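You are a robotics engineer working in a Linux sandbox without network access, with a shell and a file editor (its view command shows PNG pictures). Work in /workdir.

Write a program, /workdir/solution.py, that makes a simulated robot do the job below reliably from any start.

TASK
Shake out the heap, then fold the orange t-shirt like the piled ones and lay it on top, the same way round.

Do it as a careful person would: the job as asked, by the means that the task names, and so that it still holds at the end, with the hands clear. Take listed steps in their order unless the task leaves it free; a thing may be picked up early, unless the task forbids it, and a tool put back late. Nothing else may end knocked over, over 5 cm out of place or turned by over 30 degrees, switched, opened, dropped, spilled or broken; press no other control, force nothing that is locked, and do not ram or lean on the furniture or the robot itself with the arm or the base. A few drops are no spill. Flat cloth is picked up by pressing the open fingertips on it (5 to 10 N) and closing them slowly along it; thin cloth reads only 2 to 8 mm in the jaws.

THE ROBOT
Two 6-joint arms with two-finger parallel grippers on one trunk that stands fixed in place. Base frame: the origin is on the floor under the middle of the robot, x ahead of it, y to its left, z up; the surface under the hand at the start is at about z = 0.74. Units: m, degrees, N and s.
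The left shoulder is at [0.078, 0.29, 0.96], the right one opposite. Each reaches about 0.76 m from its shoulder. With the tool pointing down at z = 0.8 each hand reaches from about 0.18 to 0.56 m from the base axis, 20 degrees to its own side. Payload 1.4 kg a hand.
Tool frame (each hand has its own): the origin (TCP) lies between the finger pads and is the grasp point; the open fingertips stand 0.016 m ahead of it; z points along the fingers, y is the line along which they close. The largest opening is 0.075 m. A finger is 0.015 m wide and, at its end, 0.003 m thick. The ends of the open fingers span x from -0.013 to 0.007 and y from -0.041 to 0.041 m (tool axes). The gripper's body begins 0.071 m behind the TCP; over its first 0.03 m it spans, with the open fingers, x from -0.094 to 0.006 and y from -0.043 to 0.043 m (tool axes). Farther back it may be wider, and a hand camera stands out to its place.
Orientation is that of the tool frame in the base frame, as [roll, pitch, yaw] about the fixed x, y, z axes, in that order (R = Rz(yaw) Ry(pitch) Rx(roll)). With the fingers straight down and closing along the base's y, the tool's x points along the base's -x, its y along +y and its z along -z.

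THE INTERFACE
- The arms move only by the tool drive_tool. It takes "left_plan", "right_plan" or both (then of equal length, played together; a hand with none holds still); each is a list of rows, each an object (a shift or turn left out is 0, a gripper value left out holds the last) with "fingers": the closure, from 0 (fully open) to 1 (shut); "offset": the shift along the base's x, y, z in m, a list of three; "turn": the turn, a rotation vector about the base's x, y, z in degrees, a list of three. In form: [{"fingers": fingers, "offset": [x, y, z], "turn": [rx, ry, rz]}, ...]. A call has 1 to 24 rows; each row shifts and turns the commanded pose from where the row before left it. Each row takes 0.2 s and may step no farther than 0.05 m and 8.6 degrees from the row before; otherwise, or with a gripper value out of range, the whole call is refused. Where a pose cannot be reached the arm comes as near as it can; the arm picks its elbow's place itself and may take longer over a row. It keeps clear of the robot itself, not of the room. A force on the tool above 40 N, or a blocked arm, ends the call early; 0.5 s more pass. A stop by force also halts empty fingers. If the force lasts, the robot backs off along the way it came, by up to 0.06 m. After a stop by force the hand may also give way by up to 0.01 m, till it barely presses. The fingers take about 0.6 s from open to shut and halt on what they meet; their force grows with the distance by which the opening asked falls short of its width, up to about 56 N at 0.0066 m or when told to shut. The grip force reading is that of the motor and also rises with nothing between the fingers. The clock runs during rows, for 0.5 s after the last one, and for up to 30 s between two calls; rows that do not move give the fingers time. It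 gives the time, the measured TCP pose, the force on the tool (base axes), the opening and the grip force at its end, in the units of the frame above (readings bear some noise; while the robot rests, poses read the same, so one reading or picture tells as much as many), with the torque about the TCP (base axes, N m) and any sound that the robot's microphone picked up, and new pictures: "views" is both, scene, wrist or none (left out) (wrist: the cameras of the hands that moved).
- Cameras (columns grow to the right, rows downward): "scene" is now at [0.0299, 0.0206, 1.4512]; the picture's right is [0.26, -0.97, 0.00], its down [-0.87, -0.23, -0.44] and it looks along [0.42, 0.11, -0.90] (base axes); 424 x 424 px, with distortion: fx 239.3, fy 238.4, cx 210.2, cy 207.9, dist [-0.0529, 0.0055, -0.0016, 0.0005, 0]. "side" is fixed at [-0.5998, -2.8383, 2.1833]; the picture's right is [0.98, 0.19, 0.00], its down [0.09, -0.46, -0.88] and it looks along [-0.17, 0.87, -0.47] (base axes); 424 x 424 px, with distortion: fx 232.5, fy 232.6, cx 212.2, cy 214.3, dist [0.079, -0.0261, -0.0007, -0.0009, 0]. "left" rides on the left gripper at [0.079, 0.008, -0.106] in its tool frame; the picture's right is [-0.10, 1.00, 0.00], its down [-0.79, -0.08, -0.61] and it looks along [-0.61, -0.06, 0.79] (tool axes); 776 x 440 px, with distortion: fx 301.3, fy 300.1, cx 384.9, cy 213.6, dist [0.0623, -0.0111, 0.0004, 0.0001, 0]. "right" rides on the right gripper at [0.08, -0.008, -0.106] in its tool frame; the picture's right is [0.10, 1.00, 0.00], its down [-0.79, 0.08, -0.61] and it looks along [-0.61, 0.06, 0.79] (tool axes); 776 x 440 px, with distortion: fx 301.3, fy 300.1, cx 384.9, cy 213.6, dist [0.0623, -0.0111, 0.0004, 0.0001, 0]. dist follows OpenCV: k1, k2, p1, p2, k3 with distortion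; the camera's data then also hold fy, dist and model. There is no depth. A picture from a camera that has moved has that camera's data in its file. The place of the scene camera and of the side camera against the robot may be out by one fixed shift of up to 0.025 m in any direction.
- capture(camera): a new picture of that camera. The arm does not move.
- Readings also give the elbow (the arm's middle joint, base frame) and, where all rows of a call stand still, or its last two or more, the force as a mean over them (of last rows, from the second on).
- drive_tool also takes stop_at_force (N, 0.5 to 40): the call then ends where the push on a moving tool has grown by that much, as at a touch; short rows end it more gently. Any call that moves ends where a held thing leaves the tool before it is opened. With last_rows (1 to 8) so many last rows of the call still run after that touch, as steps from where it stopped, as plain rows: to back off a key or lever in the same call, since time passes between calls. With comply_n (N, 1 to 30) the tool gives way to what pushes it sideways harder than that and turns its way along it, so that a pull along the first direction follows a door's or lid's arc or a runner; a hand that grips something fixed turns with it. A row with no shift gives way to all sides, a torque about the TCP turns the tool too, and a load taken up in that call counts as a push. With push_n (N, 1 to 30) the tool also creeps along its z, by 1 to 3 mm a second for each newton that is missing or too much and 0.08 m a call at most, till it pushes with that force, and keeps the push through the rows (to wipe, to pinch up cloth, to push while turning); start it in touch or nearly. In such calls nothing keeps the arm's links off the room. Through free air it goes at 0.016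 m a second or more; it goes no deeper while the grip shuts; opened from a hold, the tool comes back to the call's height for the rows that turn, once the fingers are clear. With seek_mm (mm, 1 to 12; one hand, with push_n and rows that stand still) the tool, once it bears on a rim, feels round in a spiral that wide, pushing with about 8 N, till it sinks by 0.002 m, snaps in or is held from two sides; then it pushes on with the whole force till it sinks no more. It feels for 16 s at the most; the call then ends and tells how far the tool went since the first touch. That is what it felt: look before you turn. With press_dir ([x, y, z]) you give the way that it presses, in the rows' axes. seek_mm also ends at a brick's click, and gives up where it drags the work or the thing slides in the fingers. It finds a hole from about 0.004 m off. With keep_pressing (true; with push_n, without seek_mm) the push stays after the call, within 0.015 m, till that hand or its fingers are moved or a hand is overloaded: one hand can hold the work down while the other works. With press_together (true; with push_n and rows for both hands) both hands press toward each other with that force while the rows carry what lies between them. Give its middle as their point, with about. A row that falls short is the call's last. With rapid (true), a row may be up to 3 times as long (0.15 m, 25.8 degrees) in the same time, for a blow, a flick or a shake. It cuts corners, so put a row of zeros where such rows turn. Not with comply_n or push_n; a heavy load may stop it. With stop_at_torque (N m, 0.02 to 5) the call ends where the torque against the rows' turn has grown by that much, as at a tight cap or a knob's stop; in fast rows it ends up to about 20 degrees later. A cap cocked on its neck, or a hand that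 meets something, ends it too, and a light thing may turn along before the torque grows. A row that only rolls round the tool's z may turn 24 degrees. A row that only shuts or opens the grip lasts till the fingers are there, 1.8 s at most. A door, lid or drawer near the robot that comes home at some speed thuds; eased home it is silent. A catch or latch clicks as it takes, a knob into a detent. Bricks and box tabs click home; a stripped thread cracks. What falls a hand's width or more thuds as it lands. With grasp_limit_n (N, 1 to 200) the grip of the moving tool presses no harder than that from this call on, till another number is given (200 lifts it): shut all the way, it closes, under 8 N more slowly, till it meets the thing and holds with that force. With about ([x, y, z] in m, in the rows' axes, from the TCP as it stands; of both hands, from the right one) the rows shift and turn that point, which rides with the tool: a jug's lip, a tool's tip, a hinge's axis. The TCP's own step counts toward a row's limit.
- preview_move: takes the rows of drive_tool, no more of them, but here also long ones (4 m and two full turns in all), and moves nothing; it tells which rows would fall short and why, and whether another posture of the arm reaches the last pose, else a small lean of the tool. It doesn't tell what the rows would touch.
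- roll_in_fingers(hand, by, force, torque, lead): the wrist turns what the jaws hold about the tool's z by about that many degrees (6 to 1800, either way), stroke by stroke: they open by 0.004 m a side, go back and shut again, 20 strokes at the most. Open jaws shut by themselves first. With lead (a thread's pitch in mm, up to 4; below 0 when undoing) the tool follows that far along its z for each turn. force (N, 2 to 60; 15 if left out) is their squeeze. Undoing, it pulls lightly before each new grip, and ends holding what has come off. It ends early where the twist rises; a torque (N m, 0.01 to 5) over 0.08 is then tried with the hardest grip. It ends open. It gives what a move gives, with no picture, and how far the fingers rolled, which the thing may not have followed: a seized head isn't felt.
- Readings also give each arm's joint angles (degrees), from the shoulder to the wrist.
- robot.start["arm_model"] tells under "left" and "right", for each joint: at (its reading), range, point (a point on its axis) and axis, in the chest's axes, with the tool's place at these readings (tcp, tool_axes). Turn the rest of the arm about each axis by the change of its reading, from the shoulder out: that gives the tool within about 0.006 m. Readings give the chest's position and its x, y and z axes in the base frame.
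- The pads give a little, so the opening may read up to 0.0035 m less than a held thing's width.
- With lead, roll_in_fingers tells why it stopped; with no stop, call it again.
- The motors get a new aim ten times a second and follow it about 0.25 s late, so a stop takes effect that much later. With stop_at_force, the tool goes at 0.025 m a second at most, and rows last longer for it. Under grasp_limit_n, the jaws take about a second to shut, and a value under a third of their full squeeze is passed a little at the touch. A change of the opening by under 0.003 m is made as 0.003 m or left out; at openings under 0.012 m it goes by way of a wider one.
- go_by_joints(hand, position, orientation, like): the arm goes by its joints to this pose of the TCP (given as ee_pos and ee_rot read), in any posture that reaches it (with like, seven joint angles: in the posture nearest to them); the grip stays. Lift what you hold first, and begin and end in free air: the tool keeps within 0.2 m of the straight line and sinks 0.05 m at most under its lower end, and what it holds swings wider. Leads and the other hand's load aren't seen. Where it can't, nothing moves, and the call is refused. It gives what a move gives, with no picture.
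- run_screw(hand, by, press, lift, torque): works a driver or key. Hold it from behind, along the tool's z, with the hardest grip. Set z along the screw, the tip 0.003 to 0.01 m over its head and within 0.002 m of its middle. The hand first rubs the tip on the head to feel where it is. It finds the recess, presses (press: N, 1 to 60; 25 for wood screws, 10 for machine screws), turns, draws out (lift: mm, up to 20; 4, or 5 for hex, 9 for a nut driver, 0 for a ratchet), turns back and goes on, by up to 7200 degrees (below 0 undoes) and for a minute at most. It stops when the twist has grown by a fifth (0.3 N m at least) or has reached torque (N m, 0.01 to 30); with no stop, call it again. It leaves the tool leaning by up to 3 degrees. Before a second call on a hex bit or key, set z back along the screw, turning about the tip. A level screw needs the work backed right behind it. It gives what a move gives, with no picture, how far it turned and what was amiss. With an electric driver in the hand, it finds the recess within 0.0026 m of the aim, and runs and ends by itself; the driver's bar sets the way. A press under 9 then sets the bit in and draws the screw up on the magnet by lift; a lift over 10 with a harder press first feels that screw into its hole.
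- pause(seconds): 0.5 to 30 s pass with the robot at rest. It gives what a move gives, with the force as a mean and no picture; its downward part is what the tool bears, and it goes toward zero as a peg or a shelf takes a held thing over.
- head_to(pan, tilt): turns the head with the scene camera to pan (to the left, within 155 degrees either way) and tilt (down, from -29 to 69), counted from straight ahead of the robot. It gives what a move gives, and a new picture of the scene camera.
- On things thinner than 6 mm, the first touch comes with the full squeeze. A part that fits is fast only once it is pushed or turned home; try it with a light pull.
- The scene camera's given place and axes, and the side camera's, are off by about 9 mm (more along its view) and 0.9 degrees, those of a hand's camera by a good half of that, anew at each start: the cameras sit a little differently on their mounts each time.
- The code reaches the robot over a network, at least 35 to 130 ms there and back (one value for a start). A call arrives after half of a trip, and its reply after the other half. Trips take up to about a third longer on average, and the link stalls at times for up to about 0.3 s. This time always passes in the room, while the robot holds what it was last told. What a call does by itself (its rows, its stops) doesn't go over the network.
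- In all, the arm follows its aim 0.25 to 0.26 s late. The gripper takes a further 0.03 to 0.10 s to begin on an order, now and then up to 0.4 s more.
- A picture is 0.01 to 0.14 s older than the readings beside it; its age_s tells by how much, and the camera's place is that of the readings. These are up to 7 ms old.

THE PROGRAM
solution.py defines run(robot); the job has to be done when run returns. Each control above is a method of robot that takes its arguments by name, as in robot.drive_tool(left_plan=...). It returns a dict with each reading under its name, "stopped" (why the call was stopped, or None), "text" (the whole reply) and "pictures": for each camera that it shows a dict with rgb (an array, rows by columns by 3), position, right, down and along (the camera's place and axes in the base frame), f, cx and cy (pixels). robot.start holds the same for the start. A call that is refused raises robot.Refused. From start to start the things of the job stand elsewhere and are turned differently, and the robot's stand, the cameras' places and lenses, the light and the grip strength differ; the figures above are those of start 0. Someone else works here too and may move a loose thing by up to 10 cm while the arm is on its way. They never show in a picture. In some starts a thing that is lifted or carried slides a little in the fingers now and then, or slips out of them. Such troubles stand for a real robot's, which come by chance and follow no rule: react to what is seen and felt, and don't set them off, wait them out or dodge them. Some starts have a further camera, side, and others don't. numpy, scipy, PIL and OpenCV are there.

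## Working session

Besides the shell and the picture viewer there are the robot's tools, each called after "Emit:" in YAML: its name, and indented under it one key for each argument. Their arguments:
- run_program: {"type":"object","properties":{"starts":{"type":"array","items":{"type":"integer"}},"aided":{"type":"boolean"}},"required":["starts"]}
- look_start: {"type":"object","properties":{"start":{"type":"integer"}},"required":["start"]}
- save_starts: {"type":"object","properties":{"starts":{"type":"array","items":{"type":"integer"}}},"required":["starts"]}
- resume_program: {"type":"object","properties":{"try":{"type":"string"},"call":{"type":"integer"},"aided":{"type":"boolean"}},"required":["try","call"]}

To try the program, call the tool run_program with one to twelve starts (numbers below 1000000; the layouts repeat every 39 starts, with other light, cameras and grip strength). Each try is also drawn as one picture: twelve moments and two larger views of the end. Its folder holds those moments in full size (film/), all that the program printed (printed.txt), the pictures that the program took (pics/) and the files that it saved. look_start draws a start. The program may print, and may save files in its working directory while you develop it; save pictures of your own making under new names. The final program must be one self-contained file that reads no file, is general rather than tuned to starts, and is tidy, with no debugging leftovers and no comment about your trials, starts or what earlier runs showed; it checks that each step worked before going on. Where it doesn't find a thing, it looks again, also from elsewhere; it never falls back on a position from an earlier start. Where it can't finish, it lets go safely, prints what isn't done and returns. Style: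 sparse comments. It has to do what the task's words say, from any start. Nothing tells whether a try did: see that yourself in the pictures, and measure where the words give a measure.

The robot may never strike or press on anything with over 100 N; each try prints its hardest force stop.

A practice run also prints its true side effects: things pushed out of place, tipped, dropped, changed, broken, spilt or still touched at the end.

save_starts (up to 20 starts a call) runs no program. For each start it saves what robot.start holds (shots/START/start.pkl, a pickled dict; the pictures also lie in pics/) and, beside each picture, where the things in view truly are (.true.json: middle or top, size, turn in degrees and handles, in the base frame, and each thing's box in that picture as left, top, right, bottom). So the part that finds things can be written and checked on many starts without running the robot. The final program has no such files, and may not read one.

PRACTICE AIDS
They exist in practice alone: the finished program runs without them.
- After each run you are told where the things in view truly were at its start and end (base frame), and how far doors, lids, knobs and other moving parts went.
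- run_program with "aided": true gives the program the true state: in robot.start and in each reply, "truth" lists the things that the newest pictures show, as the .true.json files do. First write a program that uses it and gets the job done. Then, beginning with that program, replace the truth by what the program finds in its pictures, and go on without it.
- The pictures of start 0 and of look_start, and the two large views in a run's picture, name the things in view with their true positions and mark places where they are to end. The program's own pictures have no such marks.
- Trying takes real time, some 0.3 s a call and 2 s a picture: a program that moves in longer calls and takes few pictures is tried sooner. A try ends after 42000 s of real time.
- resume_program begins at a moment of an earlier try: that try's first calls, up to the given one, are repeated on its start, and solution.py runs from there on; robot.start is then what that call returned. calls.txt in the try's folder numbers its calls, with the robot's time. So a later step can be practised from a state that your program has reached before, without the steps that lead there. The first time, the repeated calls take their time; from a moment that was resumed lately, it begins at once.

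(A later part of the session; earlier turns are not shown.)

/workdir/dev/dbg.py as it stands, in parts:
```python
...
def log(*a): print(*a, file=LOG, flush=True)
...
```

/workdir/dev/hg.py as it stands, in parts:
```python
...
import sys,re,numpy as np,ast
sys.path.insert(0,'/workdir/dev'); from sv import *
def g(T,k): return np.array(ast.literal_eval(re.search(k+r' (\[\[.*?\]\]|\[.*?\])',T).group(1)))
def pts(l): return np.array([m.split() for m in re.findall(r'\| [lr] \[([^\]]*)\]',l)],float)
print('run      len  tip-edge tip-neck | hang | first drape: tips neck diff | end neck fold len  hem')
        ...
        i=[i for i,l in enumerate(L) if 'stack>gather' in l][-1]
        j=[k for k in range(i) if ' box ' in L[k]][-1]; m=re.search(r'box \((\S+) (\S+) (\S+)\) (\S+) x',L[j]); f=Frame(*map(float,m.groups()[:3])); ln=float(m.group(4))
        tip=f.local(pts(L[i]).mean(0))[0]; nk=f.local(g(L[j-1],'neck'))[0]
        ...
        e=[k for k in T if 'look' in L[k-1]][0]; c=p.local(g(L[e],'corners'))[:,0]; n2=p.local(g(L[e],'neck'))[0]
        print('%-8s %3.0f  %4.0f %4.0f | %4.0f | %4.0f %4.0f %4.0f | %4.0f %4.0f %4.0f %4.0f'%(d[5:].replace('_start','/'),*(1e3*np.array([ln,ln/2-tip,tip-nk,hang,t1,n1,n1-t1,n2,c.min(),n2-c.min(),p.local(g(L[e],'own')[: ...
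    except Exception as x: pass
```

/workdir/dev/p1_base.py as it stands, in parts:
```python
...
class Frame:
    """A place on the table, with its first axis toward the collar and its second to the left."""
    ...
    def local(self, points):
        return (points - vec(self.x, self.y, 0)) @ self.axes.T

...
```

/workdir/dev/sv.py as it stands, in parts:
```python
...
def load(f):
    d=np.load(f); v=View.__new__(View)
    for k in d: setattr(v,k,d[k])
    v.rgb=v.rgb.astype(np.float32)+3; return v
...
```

View /workdir/m.png

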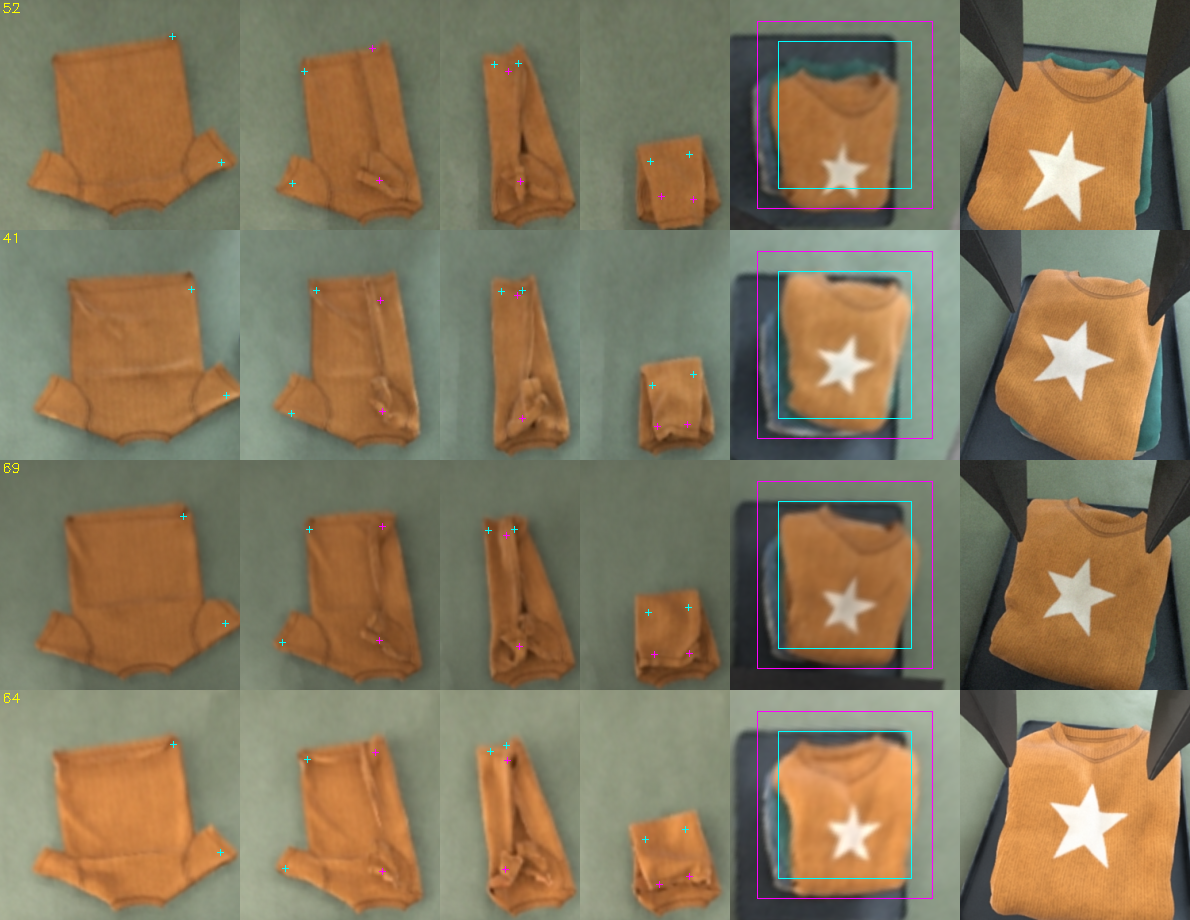

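```bash
cd /workdir; awk '/state 4/,/state 5/' runs/057_start52/log.txt | cut -c1-260
```

```text
    see: pile (0.318 -0.299 27.0) state 4 area 0.0443 box (0.435 0.058 10.4) 0.343 x 0.136 | pile err [-7.  1.] -0.0
       wish {'left': [0.574, 0.135], 'right': [0.593, 0.042]}
065 fold_hem>straddle>set_down>set_down>travel t=175/1177 | l [0.566 0.159 0.879] e[-3  0  6] F[-9 -2  1] g0.0306 | r [0.598 0.016 0.876] e[ 0 -2  2] F[-8 -2  0] g0.0296
066 fold_hem>straddle>set_down>set_down t=176/1177 | l [0.571 0.135 0.806] e[-3  1  4] F[-7  0  2] g0.0505 | r [0.596 0.04  0.808] e[ 3 -2  6] F[1 0 2] g0.0498
067 fold_hem>straddle>set_down>set_down>press t=180/1180 | l [0.57  0.135 0.761] e[ 1 -3 16] F[0 0 3] g0.0503 | r [0.594 0.039 0.764] e[ 7  2 24] F[ 2 -1  4] g0.0494
      T c [0.426, 0.06, 0.749] top 0.781 open 0.45 neck [0.282, 0.023, 0.742] own [[0.581, 0.052, 0.76], [0.587, 0.118, 0.753], [0.357, 0.07, 0.754], [0.354, 0.06, 0.781]] pile (0.324 -0.296 27.0) corners [[0.279, 0.116, 0.749], [0.308, -0.049, 0.749], [0.619,
       changed 0.000
       stand left off [-12.  -0.   3.] rot(tool) [ 2.  -3.8  2. ] slope -50.0 agree 0.88 at [0.558 0.135] cpu 0.1
       stand right off [10.  4. -0.] rot(tool) [-1.7 -0.3 -0.1] slope 50.2 agree 1.00 at [0.604 0.044] cpu 0.1
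068 fold_hem>straddle>set_down>set_down t=181/1181 | l [0.589 0.136 0.796] e[ 1  1 10] F[-8  0  2] g0.0505 | r [0.58  0.035 0.777] e[ -2  -6 -11] F[10  3 -4] g0.0498
069 fold_hem>straddle>set_down>set_down>press t=184/1184 | l [0.587 0.135 0.763] e[ 3 -3 22] F[-3  0  4] g0.0502 | r [0.584 0.038 0.764] e[ 8  2 24] F[-1 -1  4] g0.0494
      T c [0.426, 0.06, 0.749] top 0.781 open 0.45 neck [0.282, 0.023, 0.742] own [[0.581, 0.052, 0.76], [0.587, 0.118, 0.753], [0.357, 0.07, 0.754], [0.354, 0.06, 0.781]] pile (0.324 -0.296 27.0) corners [[0.279, 0.116, 0.749], [0.308, -0.049, 0.749], [0.619,
       stand left off [-11.  -6.   1.] rot(tool) [ 1.9 -4.5  2.4] slope -50.0 agree 0.86 at [0.576 0.13 ] cpu 0.1
       stand right off [10.  4. -0.] rot(tool) [-1.5 -0.8  0.4] slope 50.2 agree 1.00 at [0.594 0.042] cpu 0.1
070 fold_hem>straddle>set_down>set_down t=185/1185 | l [0.58  0.137 0.779] e[-7 -3 -9] F[11  2 -4] g0.0505 | r [0.579 0.036 0.771] e[ -2  -5 -17] F[-2  1 -1] g0.0498
071 fold_hem>straddle>set_down>set_down>press t=189/1188 | l [0.584 0.139 0.763] e[ 1 -5 20] F[-2  0  3] g0.0502 | r [0.582 0.039 0.764] e[ 8  3 24] F[3 0 4] g0.0494
      T c [0.426, 0.06, 0.749] top 0.781 open 0.45 neck [0.282, 0.023, 0.742] own [[0.581, 0.052, 0.76], [0.587, 0.118, 0.753], [0.357, 0.07, 0.754], [0.354, 0.06, 0.781]] pile (0.324 -0.296 27.0) corners [[0.279, 0.116, 0.749], [0.308, -0.049, 0.749], [0.619,
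       stand left off [-12.  -7.   1.] rot(tool) [ 1.8 -4.3  2.3] slope -50.1 agree 0.87 at [0.572 0.132] cpu 0.1
       stand right off [11.  5. -0.] rot(tool) [-1.3 -0.6  0.3] slope 50.3 agree 1.00 at [0.594 0.044] cpu 0.1
072 fold_hem>straddle>grounded   t=190/1189 | l [0.584 0.138 0.764] e[ 0 -4 13] F[3 1 1] g0.0503 | r [0.582 0.039 0.765] e[ 5  1 16] F[4 1 1] g0.0496
073 fold_hem>wedge               t=191/1191 | l [0.585 0.132 0.762] e[ 2  9 12] F[-1  5  3] g0.0503 | r [0.589 0.046 0.764] e[ 11 -11  15] F[-6 -5  4] g0.0496
074 fold_hem>gather              t=193/1213 | l [0.582 0.112 0.747] e[ 1 -1 14] F[0 1 2] g0.0055 | r [0.584 0.064 0.747] e[ 5 -3 14] F[-5 -3  5] g0.0059
075 fold_hem>carry               t=199/1287 | l [0.318 0.058 0.81 ] e[-2 -2  3] F[1 0 1] g0.0040 | r [0.304 0.012 0.811] e[ 0 -1  3] F[2 0 1] g0.0032
      T c [0.355, 0.046, 0.766] top 0.847 open 0.24 neck [0.282, 0.022, 0.742] own [[0.304, 0.009, 0.816], [0.31, 0.049, 0.824], [0.355, 0.069, 0.754], [0.353, 0.057, 0.774]] pile (0.324 -0.296 27.0) corners [[0.279, 0.116, 0.749], [0.307, -0.05, 0.749], [0.43
076 fold_hem>carry               t=201/1307 | l [0.316 0.067 0.796] e[  0 -18  14] F[-1 -4  1] g0.0038 | r [0.311 0.004 0.798] e[ 2 16 15] F[ 0  4 -1] g0.0032
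      T c [0.356, 0.046, 0.762] top 0.833 open 0.24 neck [0.282, 0.022, 0.742] own [[0.308, 0.003, 0.803], [0.307, 0.059, 0.811], [0.356, 0.07, 0.753], [0.356, 0.056, 0.771]] pile (0.324 -0.296 27.0) corners [[0.279, 0.116, 0.749], [0.307, -0.049, 0.749], [0.4
077 fold_hem>unclasp             t=202/1319 | l [0.315 0.078 0.79 ] e[ 0 -7  9] F[-1 -2  1] g0.0317 | r [ 0.309 -0.008  0.787] e[1 4 5] F[0 1 1] g0.0323
078 fold_hem>unclasp             t=203/1323 | l [0.275 0.08  0.784] e[-6  2 -1] F[ 3  1 -4] g0.0317 | r [ 0.272 -0.022  0.78 ] e[-2 -3 -6] F[-2  1 -2] g0.0323
079 fold_hem>unclasp             t=205/1324 | l [0.279 0.129 0.883] e[-6  1 -2] F[-1 -1 -2] g0.0317 | r [ 0.266 -0.072  0.88 ] e[-4 -3 -6] F[ 0  1 -2] g0.0323
080 look>park>travel             t=210/1328 | l [0.247 0.517 0.961] e[-3 -3  1] F[-1 -2 -1] g0.0317 | r [ 0.2   -0.582  0.979] e[ 0 -2 -1] F[ 0  1 -3] g0.0323
081 look                         t=0/1328
      T c [0.353, 0.044, 0.755] top 0.783 open 0.26 neck [0.282, 0.022, 0.742] own [[0.278, 0.001, 0.742], [0.268, 0.047, 0.747], [0.356, 0.07, 0.753], [0.356, 0.055, 0.77]] pile (0.324 -0.296 27.0) corners [[0.279, 0.116, 0.749], [0.307, -0.049, 0.75], [0.437
    see: pile (0.318 -0.298 25.7) state 5 area 0.0251 box (0.336 0.040 7.9) 0.175 x 0.153 | pile err [-6.  1.] -1.3
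```

```bash
cd /workdir; cat > dev/hm.py <<'E'
# hm.py dirs : the hem at release and after
import sys,re,numpy as np,ast
sys.path.insert(0,'/workdir/dev'); from sv import *
def g(T,k): return np.array(ast.literal_eval(re.search(k+r' (\[\[.*?\]\]|\[.*?\])',T).group(1)))
def pts(l): return np.array([m.split() for m in re.findall(r'\| [lr] \[([^\]]*)\]',l)],float)
print('run  strip | from the neck: hem held, hem after, hands | across held, after, hands | gaps | packet len')
for d in sys.argv[1:]:
    L=open(d+'/log.txt').read().split('\n')
    try:
        i=[i for i,l in enumerate(L) if 'fold_hem>carry' in l][-1]
        j=[k for k in range(i) if ' box ' in L[k]][-1]; m=re.search(r'box \((\S+) (\S+) (\S+)\) (\S+) x',L[j]); f=Frame(*map(float,m.groups()[:3]))
        k=[k for k in range(i,len(L)) if ' box ' in L[k]][0]; n=f.local(g(L[k-1],'neck')); n[2]=0
        a=(f.local(g(L[i+1],'own')[:2])-n)*1e3; b=(f.local(g(L[k-1],'own')[:2])-n)*1e3; h=(f.local(pts(L[i]))-n)[::-1]*1e3
        r=lambda v:'%4d%4d'%tuple(v)
        print('%-7s'%d[5:].replace('_start','/'),m.group(4),'|',r(a[:,0]),',',r(b[:,0]),',',r(h[:,0]),'|',r(a[:,1]),',',r(b[:,1]),',',r(h[:,1]),'|',*[x[4:] for x in re.findall(r'g(0\.\d+)',L[i])[::-1]],'|',re.search(r'\) (\S+ x \S+)',L[k].split('box')[1]).group(1),'neck in %d'%(1e3*(Frame(*map(float,re.search(r'box \(([^)]*)\)',L[k]).group(1).split())).local(g(L[k-1],'neck'))[0]+float(re.search(r'\) (\S+) x',L[k].split('box')[1]).group(1))/2)))
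    except Exception as x: pass
E
python3 dev/hm.py runs/057_* runs/052_* runs/051_* runs/050_*
```

```text
run  strip | from the neck: hem held, hem after, hands | across held, after, hands | gaps | packet len
057/41  0.339 |   37  57 ,   19  37 ,   43  46 |  -29  19 ,  -41  11 ,  -31  28 | 35 27 | 0.176 x 0.136 neck in 9
057/43  0.332 |    7  22 ,   13  15 ,   36  48 |   -3 -39 ,   -9 -62 ,  -52  28 | 24 19 | 0.179 x 0.159 neck in 12
057/52  0.343 |   22  31 ,   -7  -9 ,   25  41 |  -23  31 ,  -19  27 ,  -22  38 | 32 38 | 0.175 x 0.153 neck in 31
057/60  0.333 |   27  26 ,   28  21 ,   44  44 |  -14 -39 ,  -15 -42 ,  -47  25 | 28 28 | 0.175 x 0.157 neck in 10
057/61  0.337 |  133  44 ,  133  44 ,   58  45 |    1 -29 ,    0 -28 ,  -20   5 | 38 00 | 0.198 x 0.151 neck in 14
057/63  0.339 |   24   9 ,   26  11 ,   37  45 |   21 -20 ,   22 -17 ,  -26  49 | 31 47 | 0.184 x 0.146 neck in 14
057/64  0.338 |   44  41 ,   44  37 ,   52  49 |   -4 -28 ,   -3 -40 ,  -28  33 | 24 22 | 0.187 x 0.155 neck in 13
057/65  0.335 |   37  41 ,   39  36 ,   53  48 |  -15 -31 ,  -13 -34 ,  -41  19 | 44 34 | 0.186 x 0.156 neck in 17
057/68  0.335 |   40  15 ,   43  16 ,   37  53 |    0 -22 ,   -2 -24 ,  -36  51 | 16 38 | 0.185 x 0.137 neck in 10
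057/69  0.332 |   20  45 ,   22  33 ,   42  54 |   15 -22 ,   16 -24 ,  -29  40 | 44 39 | 0.180 x 0.153 neck in 14
052/12  0.337 |   35  30 ,   36  26 ,   53  50 |    0  -5 ,    0   0 ,  -30  32 | 38 35 | 0.185 x 0.141 neck in 10
052/15  0.338 |   14  23 ,   12  19 ,   45  44 |   17 -44 ,   16 -51 ,  -55  22 | 42 29 | 0.177 x 0.149 neck in 13
052/17  0.342 |   28  23 ,   30  18 ,   39  46 |    0 -41 ,   -1 -42 ,  -35  28 | 38 32 | 0.185 x 0.153 neck in 14
052/2   0.337 |   32  46 ,   21  21 ,   42  39 |  -22  36 ,  -20  26 ,   -5  42 | 53 34 | 0.178 x 0.148 neck in 10
052/4   0.328 |   25  38 ,   27  34 ,   45  44 |   19 -26 ,   18 -28 ,  -49  34 | 42 43 | 0.173 x 0.164 neck in 13
052/40  0.338 |   18  15 ,   18  19 ,   48  45 |   17 -14 ,   16  -3 ,  -31  35 | 41 56 | 0.181 x 0.154 neck in 14
052/46  0.343 |    8  23 ,   11  19 ,   42  43 |   -8 -31 ,   -7 -33 ,  -45  17 | 34 27 | 0.177 x 0.145 neck in 13
052/49  0.339 |   24  14 ,   25  16 ,   48  48 |    3 -13 ,    3  -3 ,  -30  38 | 20 31 | 0.180 x 0.150 neck in 14
052/57  0.342 |   44  50 ,   25  33 ,   45  45 |  -28   4 ,  -33  -4 ,  -23  25 | 36 44 | 0.182 x 0.138 neck in 14
052/58  0.338 |   36  30 ,   36  29 ,   49  49 |    6 -22 ,    4 -19 ,  -34  29 | 35 24 | 0.183 x 0.158 neck in 13
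052/9   0.343 |   34  43 ,   35  44 ,   61  54 |  -18 -50 ,  -17 -49 ,  -35  18 | 29 37 | 0.194 x 0.146 neck in 12
051/0   0.333 |   73  62 ,   74  51 ,   61  58 |   45 -33 ,   46 -42 ,  -40  26 | 23 27 | 0.190 x 0.146 neck in 6
051/1   0.342 |   19   6 ,   19   8 ,   37  59 |   52  -8 ,   53 -11 ,  -40  31 | 30 23 | 0.179 x 0.139 neck in 16
051/11  0.337 |   37  38 ,   37  37 ,   61  49 |   12 -32 ,   14 -34 ,  -34  40 | 38 32 | 0.191 x 0.154 neck in 12
051/12  0.332 |   16  20 ,   20  19 ,   46  53 |   23 -28 ,   24 -39 ,  -35  41 | 27 29 | 0.178 x 0.154 neck in 8
051/13  0.325 |   34  49 ,   31  40 ,   61  57 |   12 -18 ,   21 -27 ,  -21  43 | 31 52 | 0.179 x 0.156 neck in 15
051/14  0.345 |   34  51 ,   36  52 ,   56  55 |    6 -40 ,    8 -42 ,  -28  40 | 37 41 | 0.192 x 0.147 neck in 12
051/3   0.333 |   69  48 ,   70  48 ,   67  66 |   22 -29 ,   24 -30 ,  -34  41 | 20 43 | 0.193 x 0.152 neck in 8
051/41  0.332 |   60  43 ,   61  24 ,   48  52 |    5 -42 ,    6 -67 ,  -45  38 | 56 34 | 0.185 x 0.147 neck in 10
051/45  0.337 |   43  47 ,   44  47 ,   58  52 |   -5 -27 ,   -5 -29 ,  -28  29 | 23 36 | 0.191 x 0.160 neck in 10
051/5   0.336 |   50  45 ,   50  35 ,   55  49 |   -4 -36 ,   -2 -53 ,  -50  34 | 34 38 | 0.188 x 0.155 neck in 11
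051/55  0.340 |   34  52 ,   33  35 ,   51  54 |   18  37 ,   18  11 ,  -24  38 | 32 36 | 0.183 x 0.163 neck in 13
051/8   0.335 |   38  68 ,   40  46 ,   68  59 |   22 -14 ,   20 -45 ,  -22  44 | 34 31 | 0.196 x 0.144 neck in 10
050/0   0.338 |   47  55 ,   48  54 ,   64  54 |   14 -27 ,   18 -35 ,  -20  33 | 47 35 | 0.198 x 0.148 neck in 7
050/12  0.341 |   39  58 ,   39  45 ,   59  60 |   11  29 ,   10  38 ,   -2  25 | 29 44 | 0.188 x 0.145 neck in 10
050/13  0.342 |   58  49 ,   38  32 ,   61  56 |  -26  29 ,  -44  19 ,  -16  32 | 55 49 | 0.183 x 0.149 neck in 15
050/2   0.343 |   22  53 ,   23  47 ,   50  48 |   32  -7 ,   32 -13 ,  -23  33 | 42 42 | 0.185 x 0.145 neck in 8
050/42  0.331 |   34  55 ,   36  39 ,   54  57 |   -8  38 ,  -11  25 ,  -24  29 | 22 43 | 0.185 x 0.140 neck in 12
050/43  0.339 |   64  54 ,   36  47 ,   56  55 |  -44  19 ,  -48  19 ,  -31  13 | 21 56 | 0.188 x 0.143 neck in 12
050/45  0.335 |   34  55 ,   30  55 ,   62  59 |   -2   5 ,    3   1 ,  -12  21 | 29 25 | 0.187 x 0.151 neck in 10
050/50  0.335 |   52  63 ,   28  50 ,   54  54 |  -44   1 ,  -42   0 ,  -31  19 | 24 29 | 0.183 x 0.147 neck in 9
050/53  0.342 |   37  61 ,   38  55 ,   54  56 |  -26  13 ,  -25  14 ,  -31   3 | 20 52 | 0.185 x 0.156 neck in 15
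050/55  0.337 |   48  53 ,   15  35 ,   52  54 |  -18  27 ,  -20  28 ,  -21  25 | 40 47 | 0.177 x 0.161 neck in 12
050/8   0.336 |   30  50 ,   31  25 ,   63  54 |   44   6 ,   45 -20 ,  -13  40 | 29 22 | 0.191 x 0.145 neck in 11
```

```bash
cd /workdir; for s in 41 68; do awk '/state 5/{f=1} f&&/stack>swing/{exit} f' runs/057_start$s/log.txt | grep -E "wish|stand|gather|MISS|press|see:" | sed 's/stack>straddle>set_down>set_down>//; s/t=[0-9/]*//; s/cpu.*//; s/| pile err.*//' | cut -c1-160; echo; done
```

```text
    see: pile (0.414 -0.267 19.7) state 5 area 0.0230 box (0.353 0.041 4.1) 0.176 x 0.136 
       wish {'left': [0.415, 0.091], 'right': [0.428, -0.003]}
071 press  | l [0.418 0.09  0.754] e[ 7 -6 13] F[ 3 -1  6] g0.0554 | r [ 0.43  -0.003  0.751] e[ 5  6 16] F[1 0 3] g0.0564
       stand left off [ 9.  0. -5.] rot(tool) [ 1.6 -0.5  0.9] slope -15.5 agree 0.95 at [0.427 0.09 ] 
       stand right off [ 3. -4. -3.] rot(tool) [-1.1  0.4 -1.6] slope -12.6 agree 1.00 at [ 0.433 -0.007] 
073 press  | l [0.406 0.09  0.754] e[ 5 -4 10] F[ 3 -1  4] g0.0556 | r [0.426 0.001 0.751] e[ 6  6 15] F[-1  0  4] g0.0564
       stand left off [12.  0. -5.] rot(tool) [ 0.6 -0.6  0.6] slope -15.1 agree 0.88 at [0.418 0.09 ] 
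       stand right off [ 4. -5. -3.] rot(tool) [-2.  -0.3 -2.1] slope -11.6 agree 0.97 at [ 0.43  -0.003] 
075 stack>gather                  | l [0.398 0.085 0.752] e[ 9 -5  9] F[3 0 3] g0.0084 | r [0.421 0.003 0.746] e[15  3 10] F[6 1 1] g0.0029
   MISSED the fingers got no hold of the fold
    see: pile (0.414 -0.267 19.7) state 5 area 0.0228 box (0.353 0.042 4.7) 0.176 x 0.135 
       wish {'left': [0.416, 0.092], 'right': [0.429, -0.002]}
083 press  | l [0.42  0.091 0.756] e[ 8 -5 14] F[4 0 5] g0.0559 | r [ 0.432 -0.002  0.754] e[ 6  6 17] F[0 0 5] g0.0556
       stand left off [13.  0. -5.] rot(tool) [2.3 2.8 1.2] slope -19.5 agree 0.98 at [0.433 0.092] 
       stand right off [ 5. -5. -3.] rot(tool) [-0.4 -3.1  0.7] slope -18.0 agree 1.00 at [ 0.436 -0.007] 
085 press  | l [0.401 0.09  0.756] e[ 5 -4 10] F[-1 -1  4] g0.0560 | r [0.423 0.004 0.754] e[ 5  6 15] F[-3 -1  5] g0.0557
       stand left off [-19.  -0.  -4.] rot(tool) [ 2.5  1.4 -0.1] slope -20.4 agree 0.92 at [0.382 0.09 ] 
       stand right off [ 5. -5. -3.] rot(tool) [-0.5 -3.3  0.6] slope -18.0 agree 1.00 at [ 0.428 -0.001] 
087 press  | l [0.436 0.092 0.756] e[ 6 -4 11] F[2 0 4] g0.0560 | r [0.424 0.003 0.754] e[ 4  6 15] F[4 1 4] g0.0556
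       stand left off [-19.  -0.  -5.] rot(tool) [0. 0. 0.] slope -18.4 agree 1.00 at [0.417 0.092] 
       stand right off [ 3. -4. -3.] rot(tool) [ 0.  -1.4 -0.4] slope -17.9 agree 1.00 at [ 0.427 -0.001] 
089 stack>gather                  | l [0.426 0.088 0.751] e[10 -3  9] F[ 4 -1  3] g0.0025 | r [0.418 0.004 0.747] e[13  4 10] F[6 0 2] g0.0052
   MISSED the fingers got no hold of the fold
    see: pile (0.414 -0.267 19.6) state 5 area 0.0228 box (0.354 0.044 3.9) 0.176 x 0.135 
       wish {'left': [0.416, 0.092], 'right': [0.43, 0.003]}
097 press  | l [0.42  0.093 0.757] e[ 6 -4 13] F[0 0 5] g0.0561 | r [0.431 0.003 0.755] e[ 4  6 15] F[-1 -1  4] g0.0560
       stand left off [ 0.  0. -5.] rot(tool) [0. 0. 0.] slope -22.2 agree 1.00 at [0.42  0.093] 
       stand right off [ 6. -3. -2.] rot(tool) [ 5.6 18.8 -7. ] slope -21.5 agree 1.00 at [0.438 0.   ] 
099 press  | l [0.416 0.092 0.757] e[ 5 -2 11] F[2 0 4] g0.0561 | r [0.425 0.006 0.754] e[ 5  6 14] F[-2 -1  4] g0.0561
       stand left off [ 0.  0. -5.] rot(tool) [0. 0. 0.] slope -22.1 agree 1.00 at [0.416 0.092] 
       stand right off [ 6. -3. -2.] rot(tool) [ 5.2 18.7 -7. ] slope -20.9 agree 1.00 at [0.43  0.003] 
101 stack>gather                  | l [0.404 0.089 0.752] e[ 7 -1 10] F[4 1 3] g0.0071 | r [0.417 0.005 0.746] e[11  5 10] F[5 2 2] g0.0053

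    see: pile (0.384 -0.166 15.7) state 5 area 0.0244 box (0.342 0.135 11.7) 0.185 x 0.137
       wish {'left': [0.408, 0.197], 'right': [0.421, 0.103]}
082 press  | l [0.41  0.198 0.751] e[ 5 -2  8] F[-2  0  4] g0.0557 | r [0.425 0.108 0.765] e[ 7 11 33] F[2 0 8] g0.0554
       stand left off [ 0.  0. -1.] rot(tool) [0. 0. 0.] slope -14.6 agree 0.95 at [0.41  0.198] 
       stand right off [ -4.  -2. -13.] rot(tool) [ 3.  -9.6  5.8] slope -19.9 agree 1.00 at [0.42  0.106] 
084 stack>gather                  | l [0.4   0.195 0.746] e[ 9 -1  6] F[4 1 3] g0.0058 | r [0.418 0.11  0.758] e[11  4 12] F[6 1 2] g0.0048
   MISSED the fingers got no hold of the fold
    see: pile (0.384 -0.166 15.6) state 5 area 0.0247 box (0.341 0.136 11.6) 0.185 x 0.138
       wish {'left': [0.407, 0.196], 'right': [0.425, 0.108]}
092 press  | l [0.409 0.198 0.752] e[ 5 -2  8] F[ 1 -1  3] g0.0557 | r [0.429 0.109 0.766] e[ 8  8 33] F[-1 -1  9] g0.0550
       stand left off [ 5.  0. -1.] rot(tool) [ 3.   2.9 -1.5] slope -21.5 agree 0.91 at [0.414 0.198] 
       stand right off [  0.   0. -10.] rot(tool) [0. 0. 0.] slope -18.5 agree 0.76 at [0.429 0.109] 
094 press  | l [0.402 0.196 0.752] e[ 4 -2  8] F[ 1 -1  4] g0.0557 | r [0.425 0.111 0.767] e[ 4  6 20] F[0 0 6] g0.0554
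       stand left off [ 6.  0. -0.] rot(tool) [ 3.8  1.  -0.9] slope -21.7 agree 0.84 at [0.408 0.196] 
       stand right off [ 0.  0. -9.] rot(tool) [0. 0. 0.] slope -18.9 agree 0.70 at [0.425 0.111] 
096 stack>gather                  | l [0.392 0.194 0.745] e[8 1 5] F[4 0 3] g0.0070 | r [0.418 0.109 0.76 ] e[11  4 14] F[3 0 3] g0.0048
```

```bash
cd /workdir; cat > dev/js.py <<'E'
import sys,re,numpy as np,collections
F=collections.defaultdict(list); J=collections.defaultdict(list)
for d in sys.argv[1:]:
    step=None; last={}
    for l in open(d+'/log.txt'):
        if re.match(r'\d\d\d ',l): step=l.split()[1].split('>')[0]
        if 'wish' in l: last={}
        m=re.search(r'stand (\w+) off \[([^\]]*)\]',l)
        if m and 'rot(tool) [0. 0. 0.]' not in l:
            h=m.group(1); o=np.array(m.group(2).split(),float)[:2]
            if h in last: J[step,h].append(np.linalg.norm(o-last[h]))
            else: F[step,h].append(np.linalg.norm(o))
            last[h]=o
for k in F: print(k,len(F[k]),np.percentile(F[k],[50,90,98,100]).round(),'jump',len(J[k]),np.percentile(J[k],[50,90]).round(),np.sort(J[k])[-5:].round())
E
python3 dev/js.py runs/057_start{41,43,52,61,63,64,65,68,69} runs/054_* runs/052_* runs/051_*; for n in $(seq 0 19); do python3 -c "
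import json;T=json.load(open('/workdir/shots/$n/pics/000_scene.true.json'))['things'];p=[t for t in T if 'teal' in t['name']][0];print($n,p['centre'][:2],round(p['yaw']+90),end=' | ')"; done
```

```text
('shake_out', 'left') 45 [ 7. 13. 16. 16.] jump 62 [2. 7.] [ 8.  8.  9.  9. 10.]
('shake_out', 'right') 45 [ 8. 16. 25. 26.] jump 62 [2. 6.] [6. 6. 7. 8. 8.]
('fold_right', 'left') 43 [11. 16. 22. 28.] jump 66 [ 8. 17.] [21. 22. 22. 27. 30.]
('fold_right', 'right') 46 [ 6. 10. 12. 16.] jump 81 [3. 6.] [7. 7. 8. 8. 8.]
('fold_left', 'right') 36 [10. 21. 24. 25.] jump 36 [4. 7.] [ 6.  7.  8.  9. 11.]
('fold_hem', 'left') 50 [ 9. 14. 16. 17.] jump 68 [1. 4.] [5. 5. 6. 6. 6.]
('fold_hem', 'right') 48 [11. 25. 28. 29.] jump 65 [2. 9.] [10. 11. 16. 20. 25.]
('stack', 'left') 50 [ 3.  7. 10. 13.] jump 39 [2. 3.] [ 3.  4.  5.  7. 32.]
('stack', 'right') 51 [ 6. 11. 13. 13.] jump 41 [1. 3.] [3. 3. 5. 5. 5.]
('fold_left', 'left') 18 [ 5.  8. 14. 17.] jump 19 [3. 8.] [5. 5. 8. 9. 9.]
0 [0.426, -0.403] -6 | 1 [0.431, -0.394] 27 | 2 [0.42, -0.262] 20 | 3 [0.327, -0.293] -3 | 4 [0.42, -0.256] 13 | 5 [0.394, -0.364] -22 | 6 [0.344, -0.264] 0 | 7 [0.385, -0.342] 16 | 8 [0.404, -0.201] -6 | 9 [0.389, -0.307] -14 | 10 [0.368, -0.249] 1 | 11 [0.493, -0.383] 9 | 12 [0.368, -0.177] -10 | 13 [0.324, -0.296] 27 | 14 [0.372, -0.405] 26 | 15 [0.382, -0.28] -21 | 16 [0.361, -0.213] -15 | 17 [0.324, -0.377] 18 | 18 [0.401, -0.278] 9 | 19 [0.409, -0.33] -12 | 
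```

```bash
cd /workdir; for s in 61 64; do grep -B4 -A4 "!!" runs/057_start$s/log.txt | sed 's/ own .* pile/ pile/; s/corners.*//' | cut -c1-330; echo; done; grep -B1 "!!" runs/057_start43/log.txt runs/057_start63/log.txt | cut -c1-330
```

```text
       landing [ 6. -7.]
091 stack>drape>swing>carry      t=239/1882 | l [ 0.292 -0.212  0.84 ] e[ 6 -4  8] F[-1  8  1] g0.0066 | r [ 0.332 -0.295  0.836] e[-1  2  3] F[-2  5  2] g0.0059
      T c [0.366, -0.244, 0.822] top 0.864 open 0.31 neck [0.475, -0.223, 0.794] pile (0.377 -0.237 11.0) 
092 stack>drape                  t=241/1959 | l [ 0.295 -0.214  0.842] e[ 8 -5  0] F[ 0 -1  0] g0.0294 | r [ 0.334 -0.295  0.837] e[ 1  2 -7] F[-1  2  1] g0.0301
   !! ["left hand out of reach, approached as far as the arm can: row 1 (row 1: the arm can't take that pose from this posture; short by 0.0 m and 3.0 degrees)"] [([140.9, 18.2, 81.9], [76.2, 52.0, 0.0, 67.8, 28.3, 119.6, -24.1]), ([122.5, -21.6, 134.1], [-36.0, 26.4, 0.0, 134.3, 24.9, 30.1, 18.6])]
093 stack>drape>let_go           t=242/1984 | l [ 0.295 -0.214  0.842] e[0 0 0] F[ 0 -1  0] g0.0294 | r [ 0.334 -0.295  0.837] e[0 0 0] F[-1  2  1] g0.0301
094 stack>drape>let_go           t=244/2023 | l [ 0.257 -0.173  0.926] e[ -6   4 -18] F[ 0 -2 -1] g0.0294 | r [ 0.326 -0.347  0.922] e[ 2  1 -2] F[ 0  0 -2] g0.0301
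095 look>park>travel             t=249/2027 | l [0.247 0.526 0.947] e[ -3   6 -13] F[4 4 1] g0.0294 | r [ 0.202 -0.578  0.975] e[ 2  2 -5] F[ 2  1 -2] g0.0301
096 look                         t=0/2028

085 stack>drape>swing>carry      t=229/1722 | l [ 0.254 -0.252  0.846] e[  6 -10  12] F[-2  5  0] g0.0068 | r [ 0.255 -0.337  0.833] e[2 2 5] F[0 2 2] g0.0066
      T c [0.301, -0.289, 0.825] top 0.86 open 0.26 neck [0.399, -0.287, 0.806] pile (0.314 -0.289 1.0) 
       landing [0. 0.]
086 stack>drape                  t=231/1785 | l [ 0.254 -0.257  0.85 ] e[  6 -15   6] F[-1  1  0] g0.0299 | r [ 0.254 -0.339  0.832] e[ 1  1 -6] F[-1  1  1] g0.0297
   !! ["left hand out of reach, approached as far as the arm can: row 1 (row 1: the arm can't take that pose from this posture; short by 0.0 m and 4.0 degrees)"] [([152.4, 26.6, 55.3], [73.4, 47.4, 0.0, 71.5, 23.5, 88.8, -44.3]), ([130.8, -31.5, 141.4], [-48.3, 36.9, 0.0, 120.8, 62.2, 46.5, -11.5])]
087 stack>drape>let_go           t=232/1810 | l [ 0.254 -0.257  0.85 ] e[0 0 0] F[0 1 0] g0.0299 | r [ 0.254 -0.339  0.832] e[0 0 0] F[-1  1  1] g0.0297
088 stack>drape>let_go           t=234/1873 | l [ 0.245 -0.198  0.933] e[ -3  12 -23] F[-2  1 -2] g0.0299 | r [ 0.245 -0.396  0.914] e[ 0 -1 -6] F[1 0 0] g0.0297
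089 look>park>travel             t=239/1876 | l [0.247 0.535 0.949] e[ -3  15 -11] F[3 2 2] g0.0299 | r [ 0.202 -0.579  0.975] e[ 2  1 -5] F[-1  4 -2] g0.0297
090 look>park>travel             t=239/1877 | l [0.249 0.521 0.958] e[-1  1 -2] F[4 4 1] g0.0299 | r [ 0.202 -0.579  0.975] e[ 2  1 -5] F[-2  4 -2] g0.0297

runs/057_start43/log.txt-073 fold_hem>unclasp             t=189/1225 | l [0.326 0.067 0.797] e[  5 -19  14] F[ 0 -1  0] g0.0318 | r [ 0.329 -0.019  0.791] e[-2  6  4] F[-1  0  1] g0.0323
runs/057_start43/log.txt:   !! ["left hand out of reach, approached as far as the arm can: row 1 (row 1: the arm can't take that pose from this posture; short by 0.0 m and 4.0 degrees)"] [([152.2, 38.0, 53.0], [28.8, 13.5, 0.0, 142.9, -5.2, 52.7, -78.5]), ([-143.1, 28.3, -42.6], [39.6, 18.0, 0.0, 143.3, -19.0, 62.8, -78.8])]
--
runs/057_start63/log.txt-055 ease                         t=146/758 | l [0.606 0.201 0.754] e[1 0 5] F[-6  2  0] g0.0000 | r [0.354 0.263 0.757] e[ 0 -1 -2] F[ 1 -1  0] g0.0000
runs/057_start63/log.txt:   !! ['right hand out of reach, approached as far as the arm can: row 7 (row 7: the arm is stretched; short by 0.005 m and 0.0 degrees)'] [([-179.1, 25.5, 179.4], [10.7, 59.9, 0.0, 64.3, 30.5, 93.4, 9.1]), ([-176.6, 34.0, -129.1], [64.8, 83.6, 0.0, 19.0, 45.0, 101.1, 11.8])]
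```

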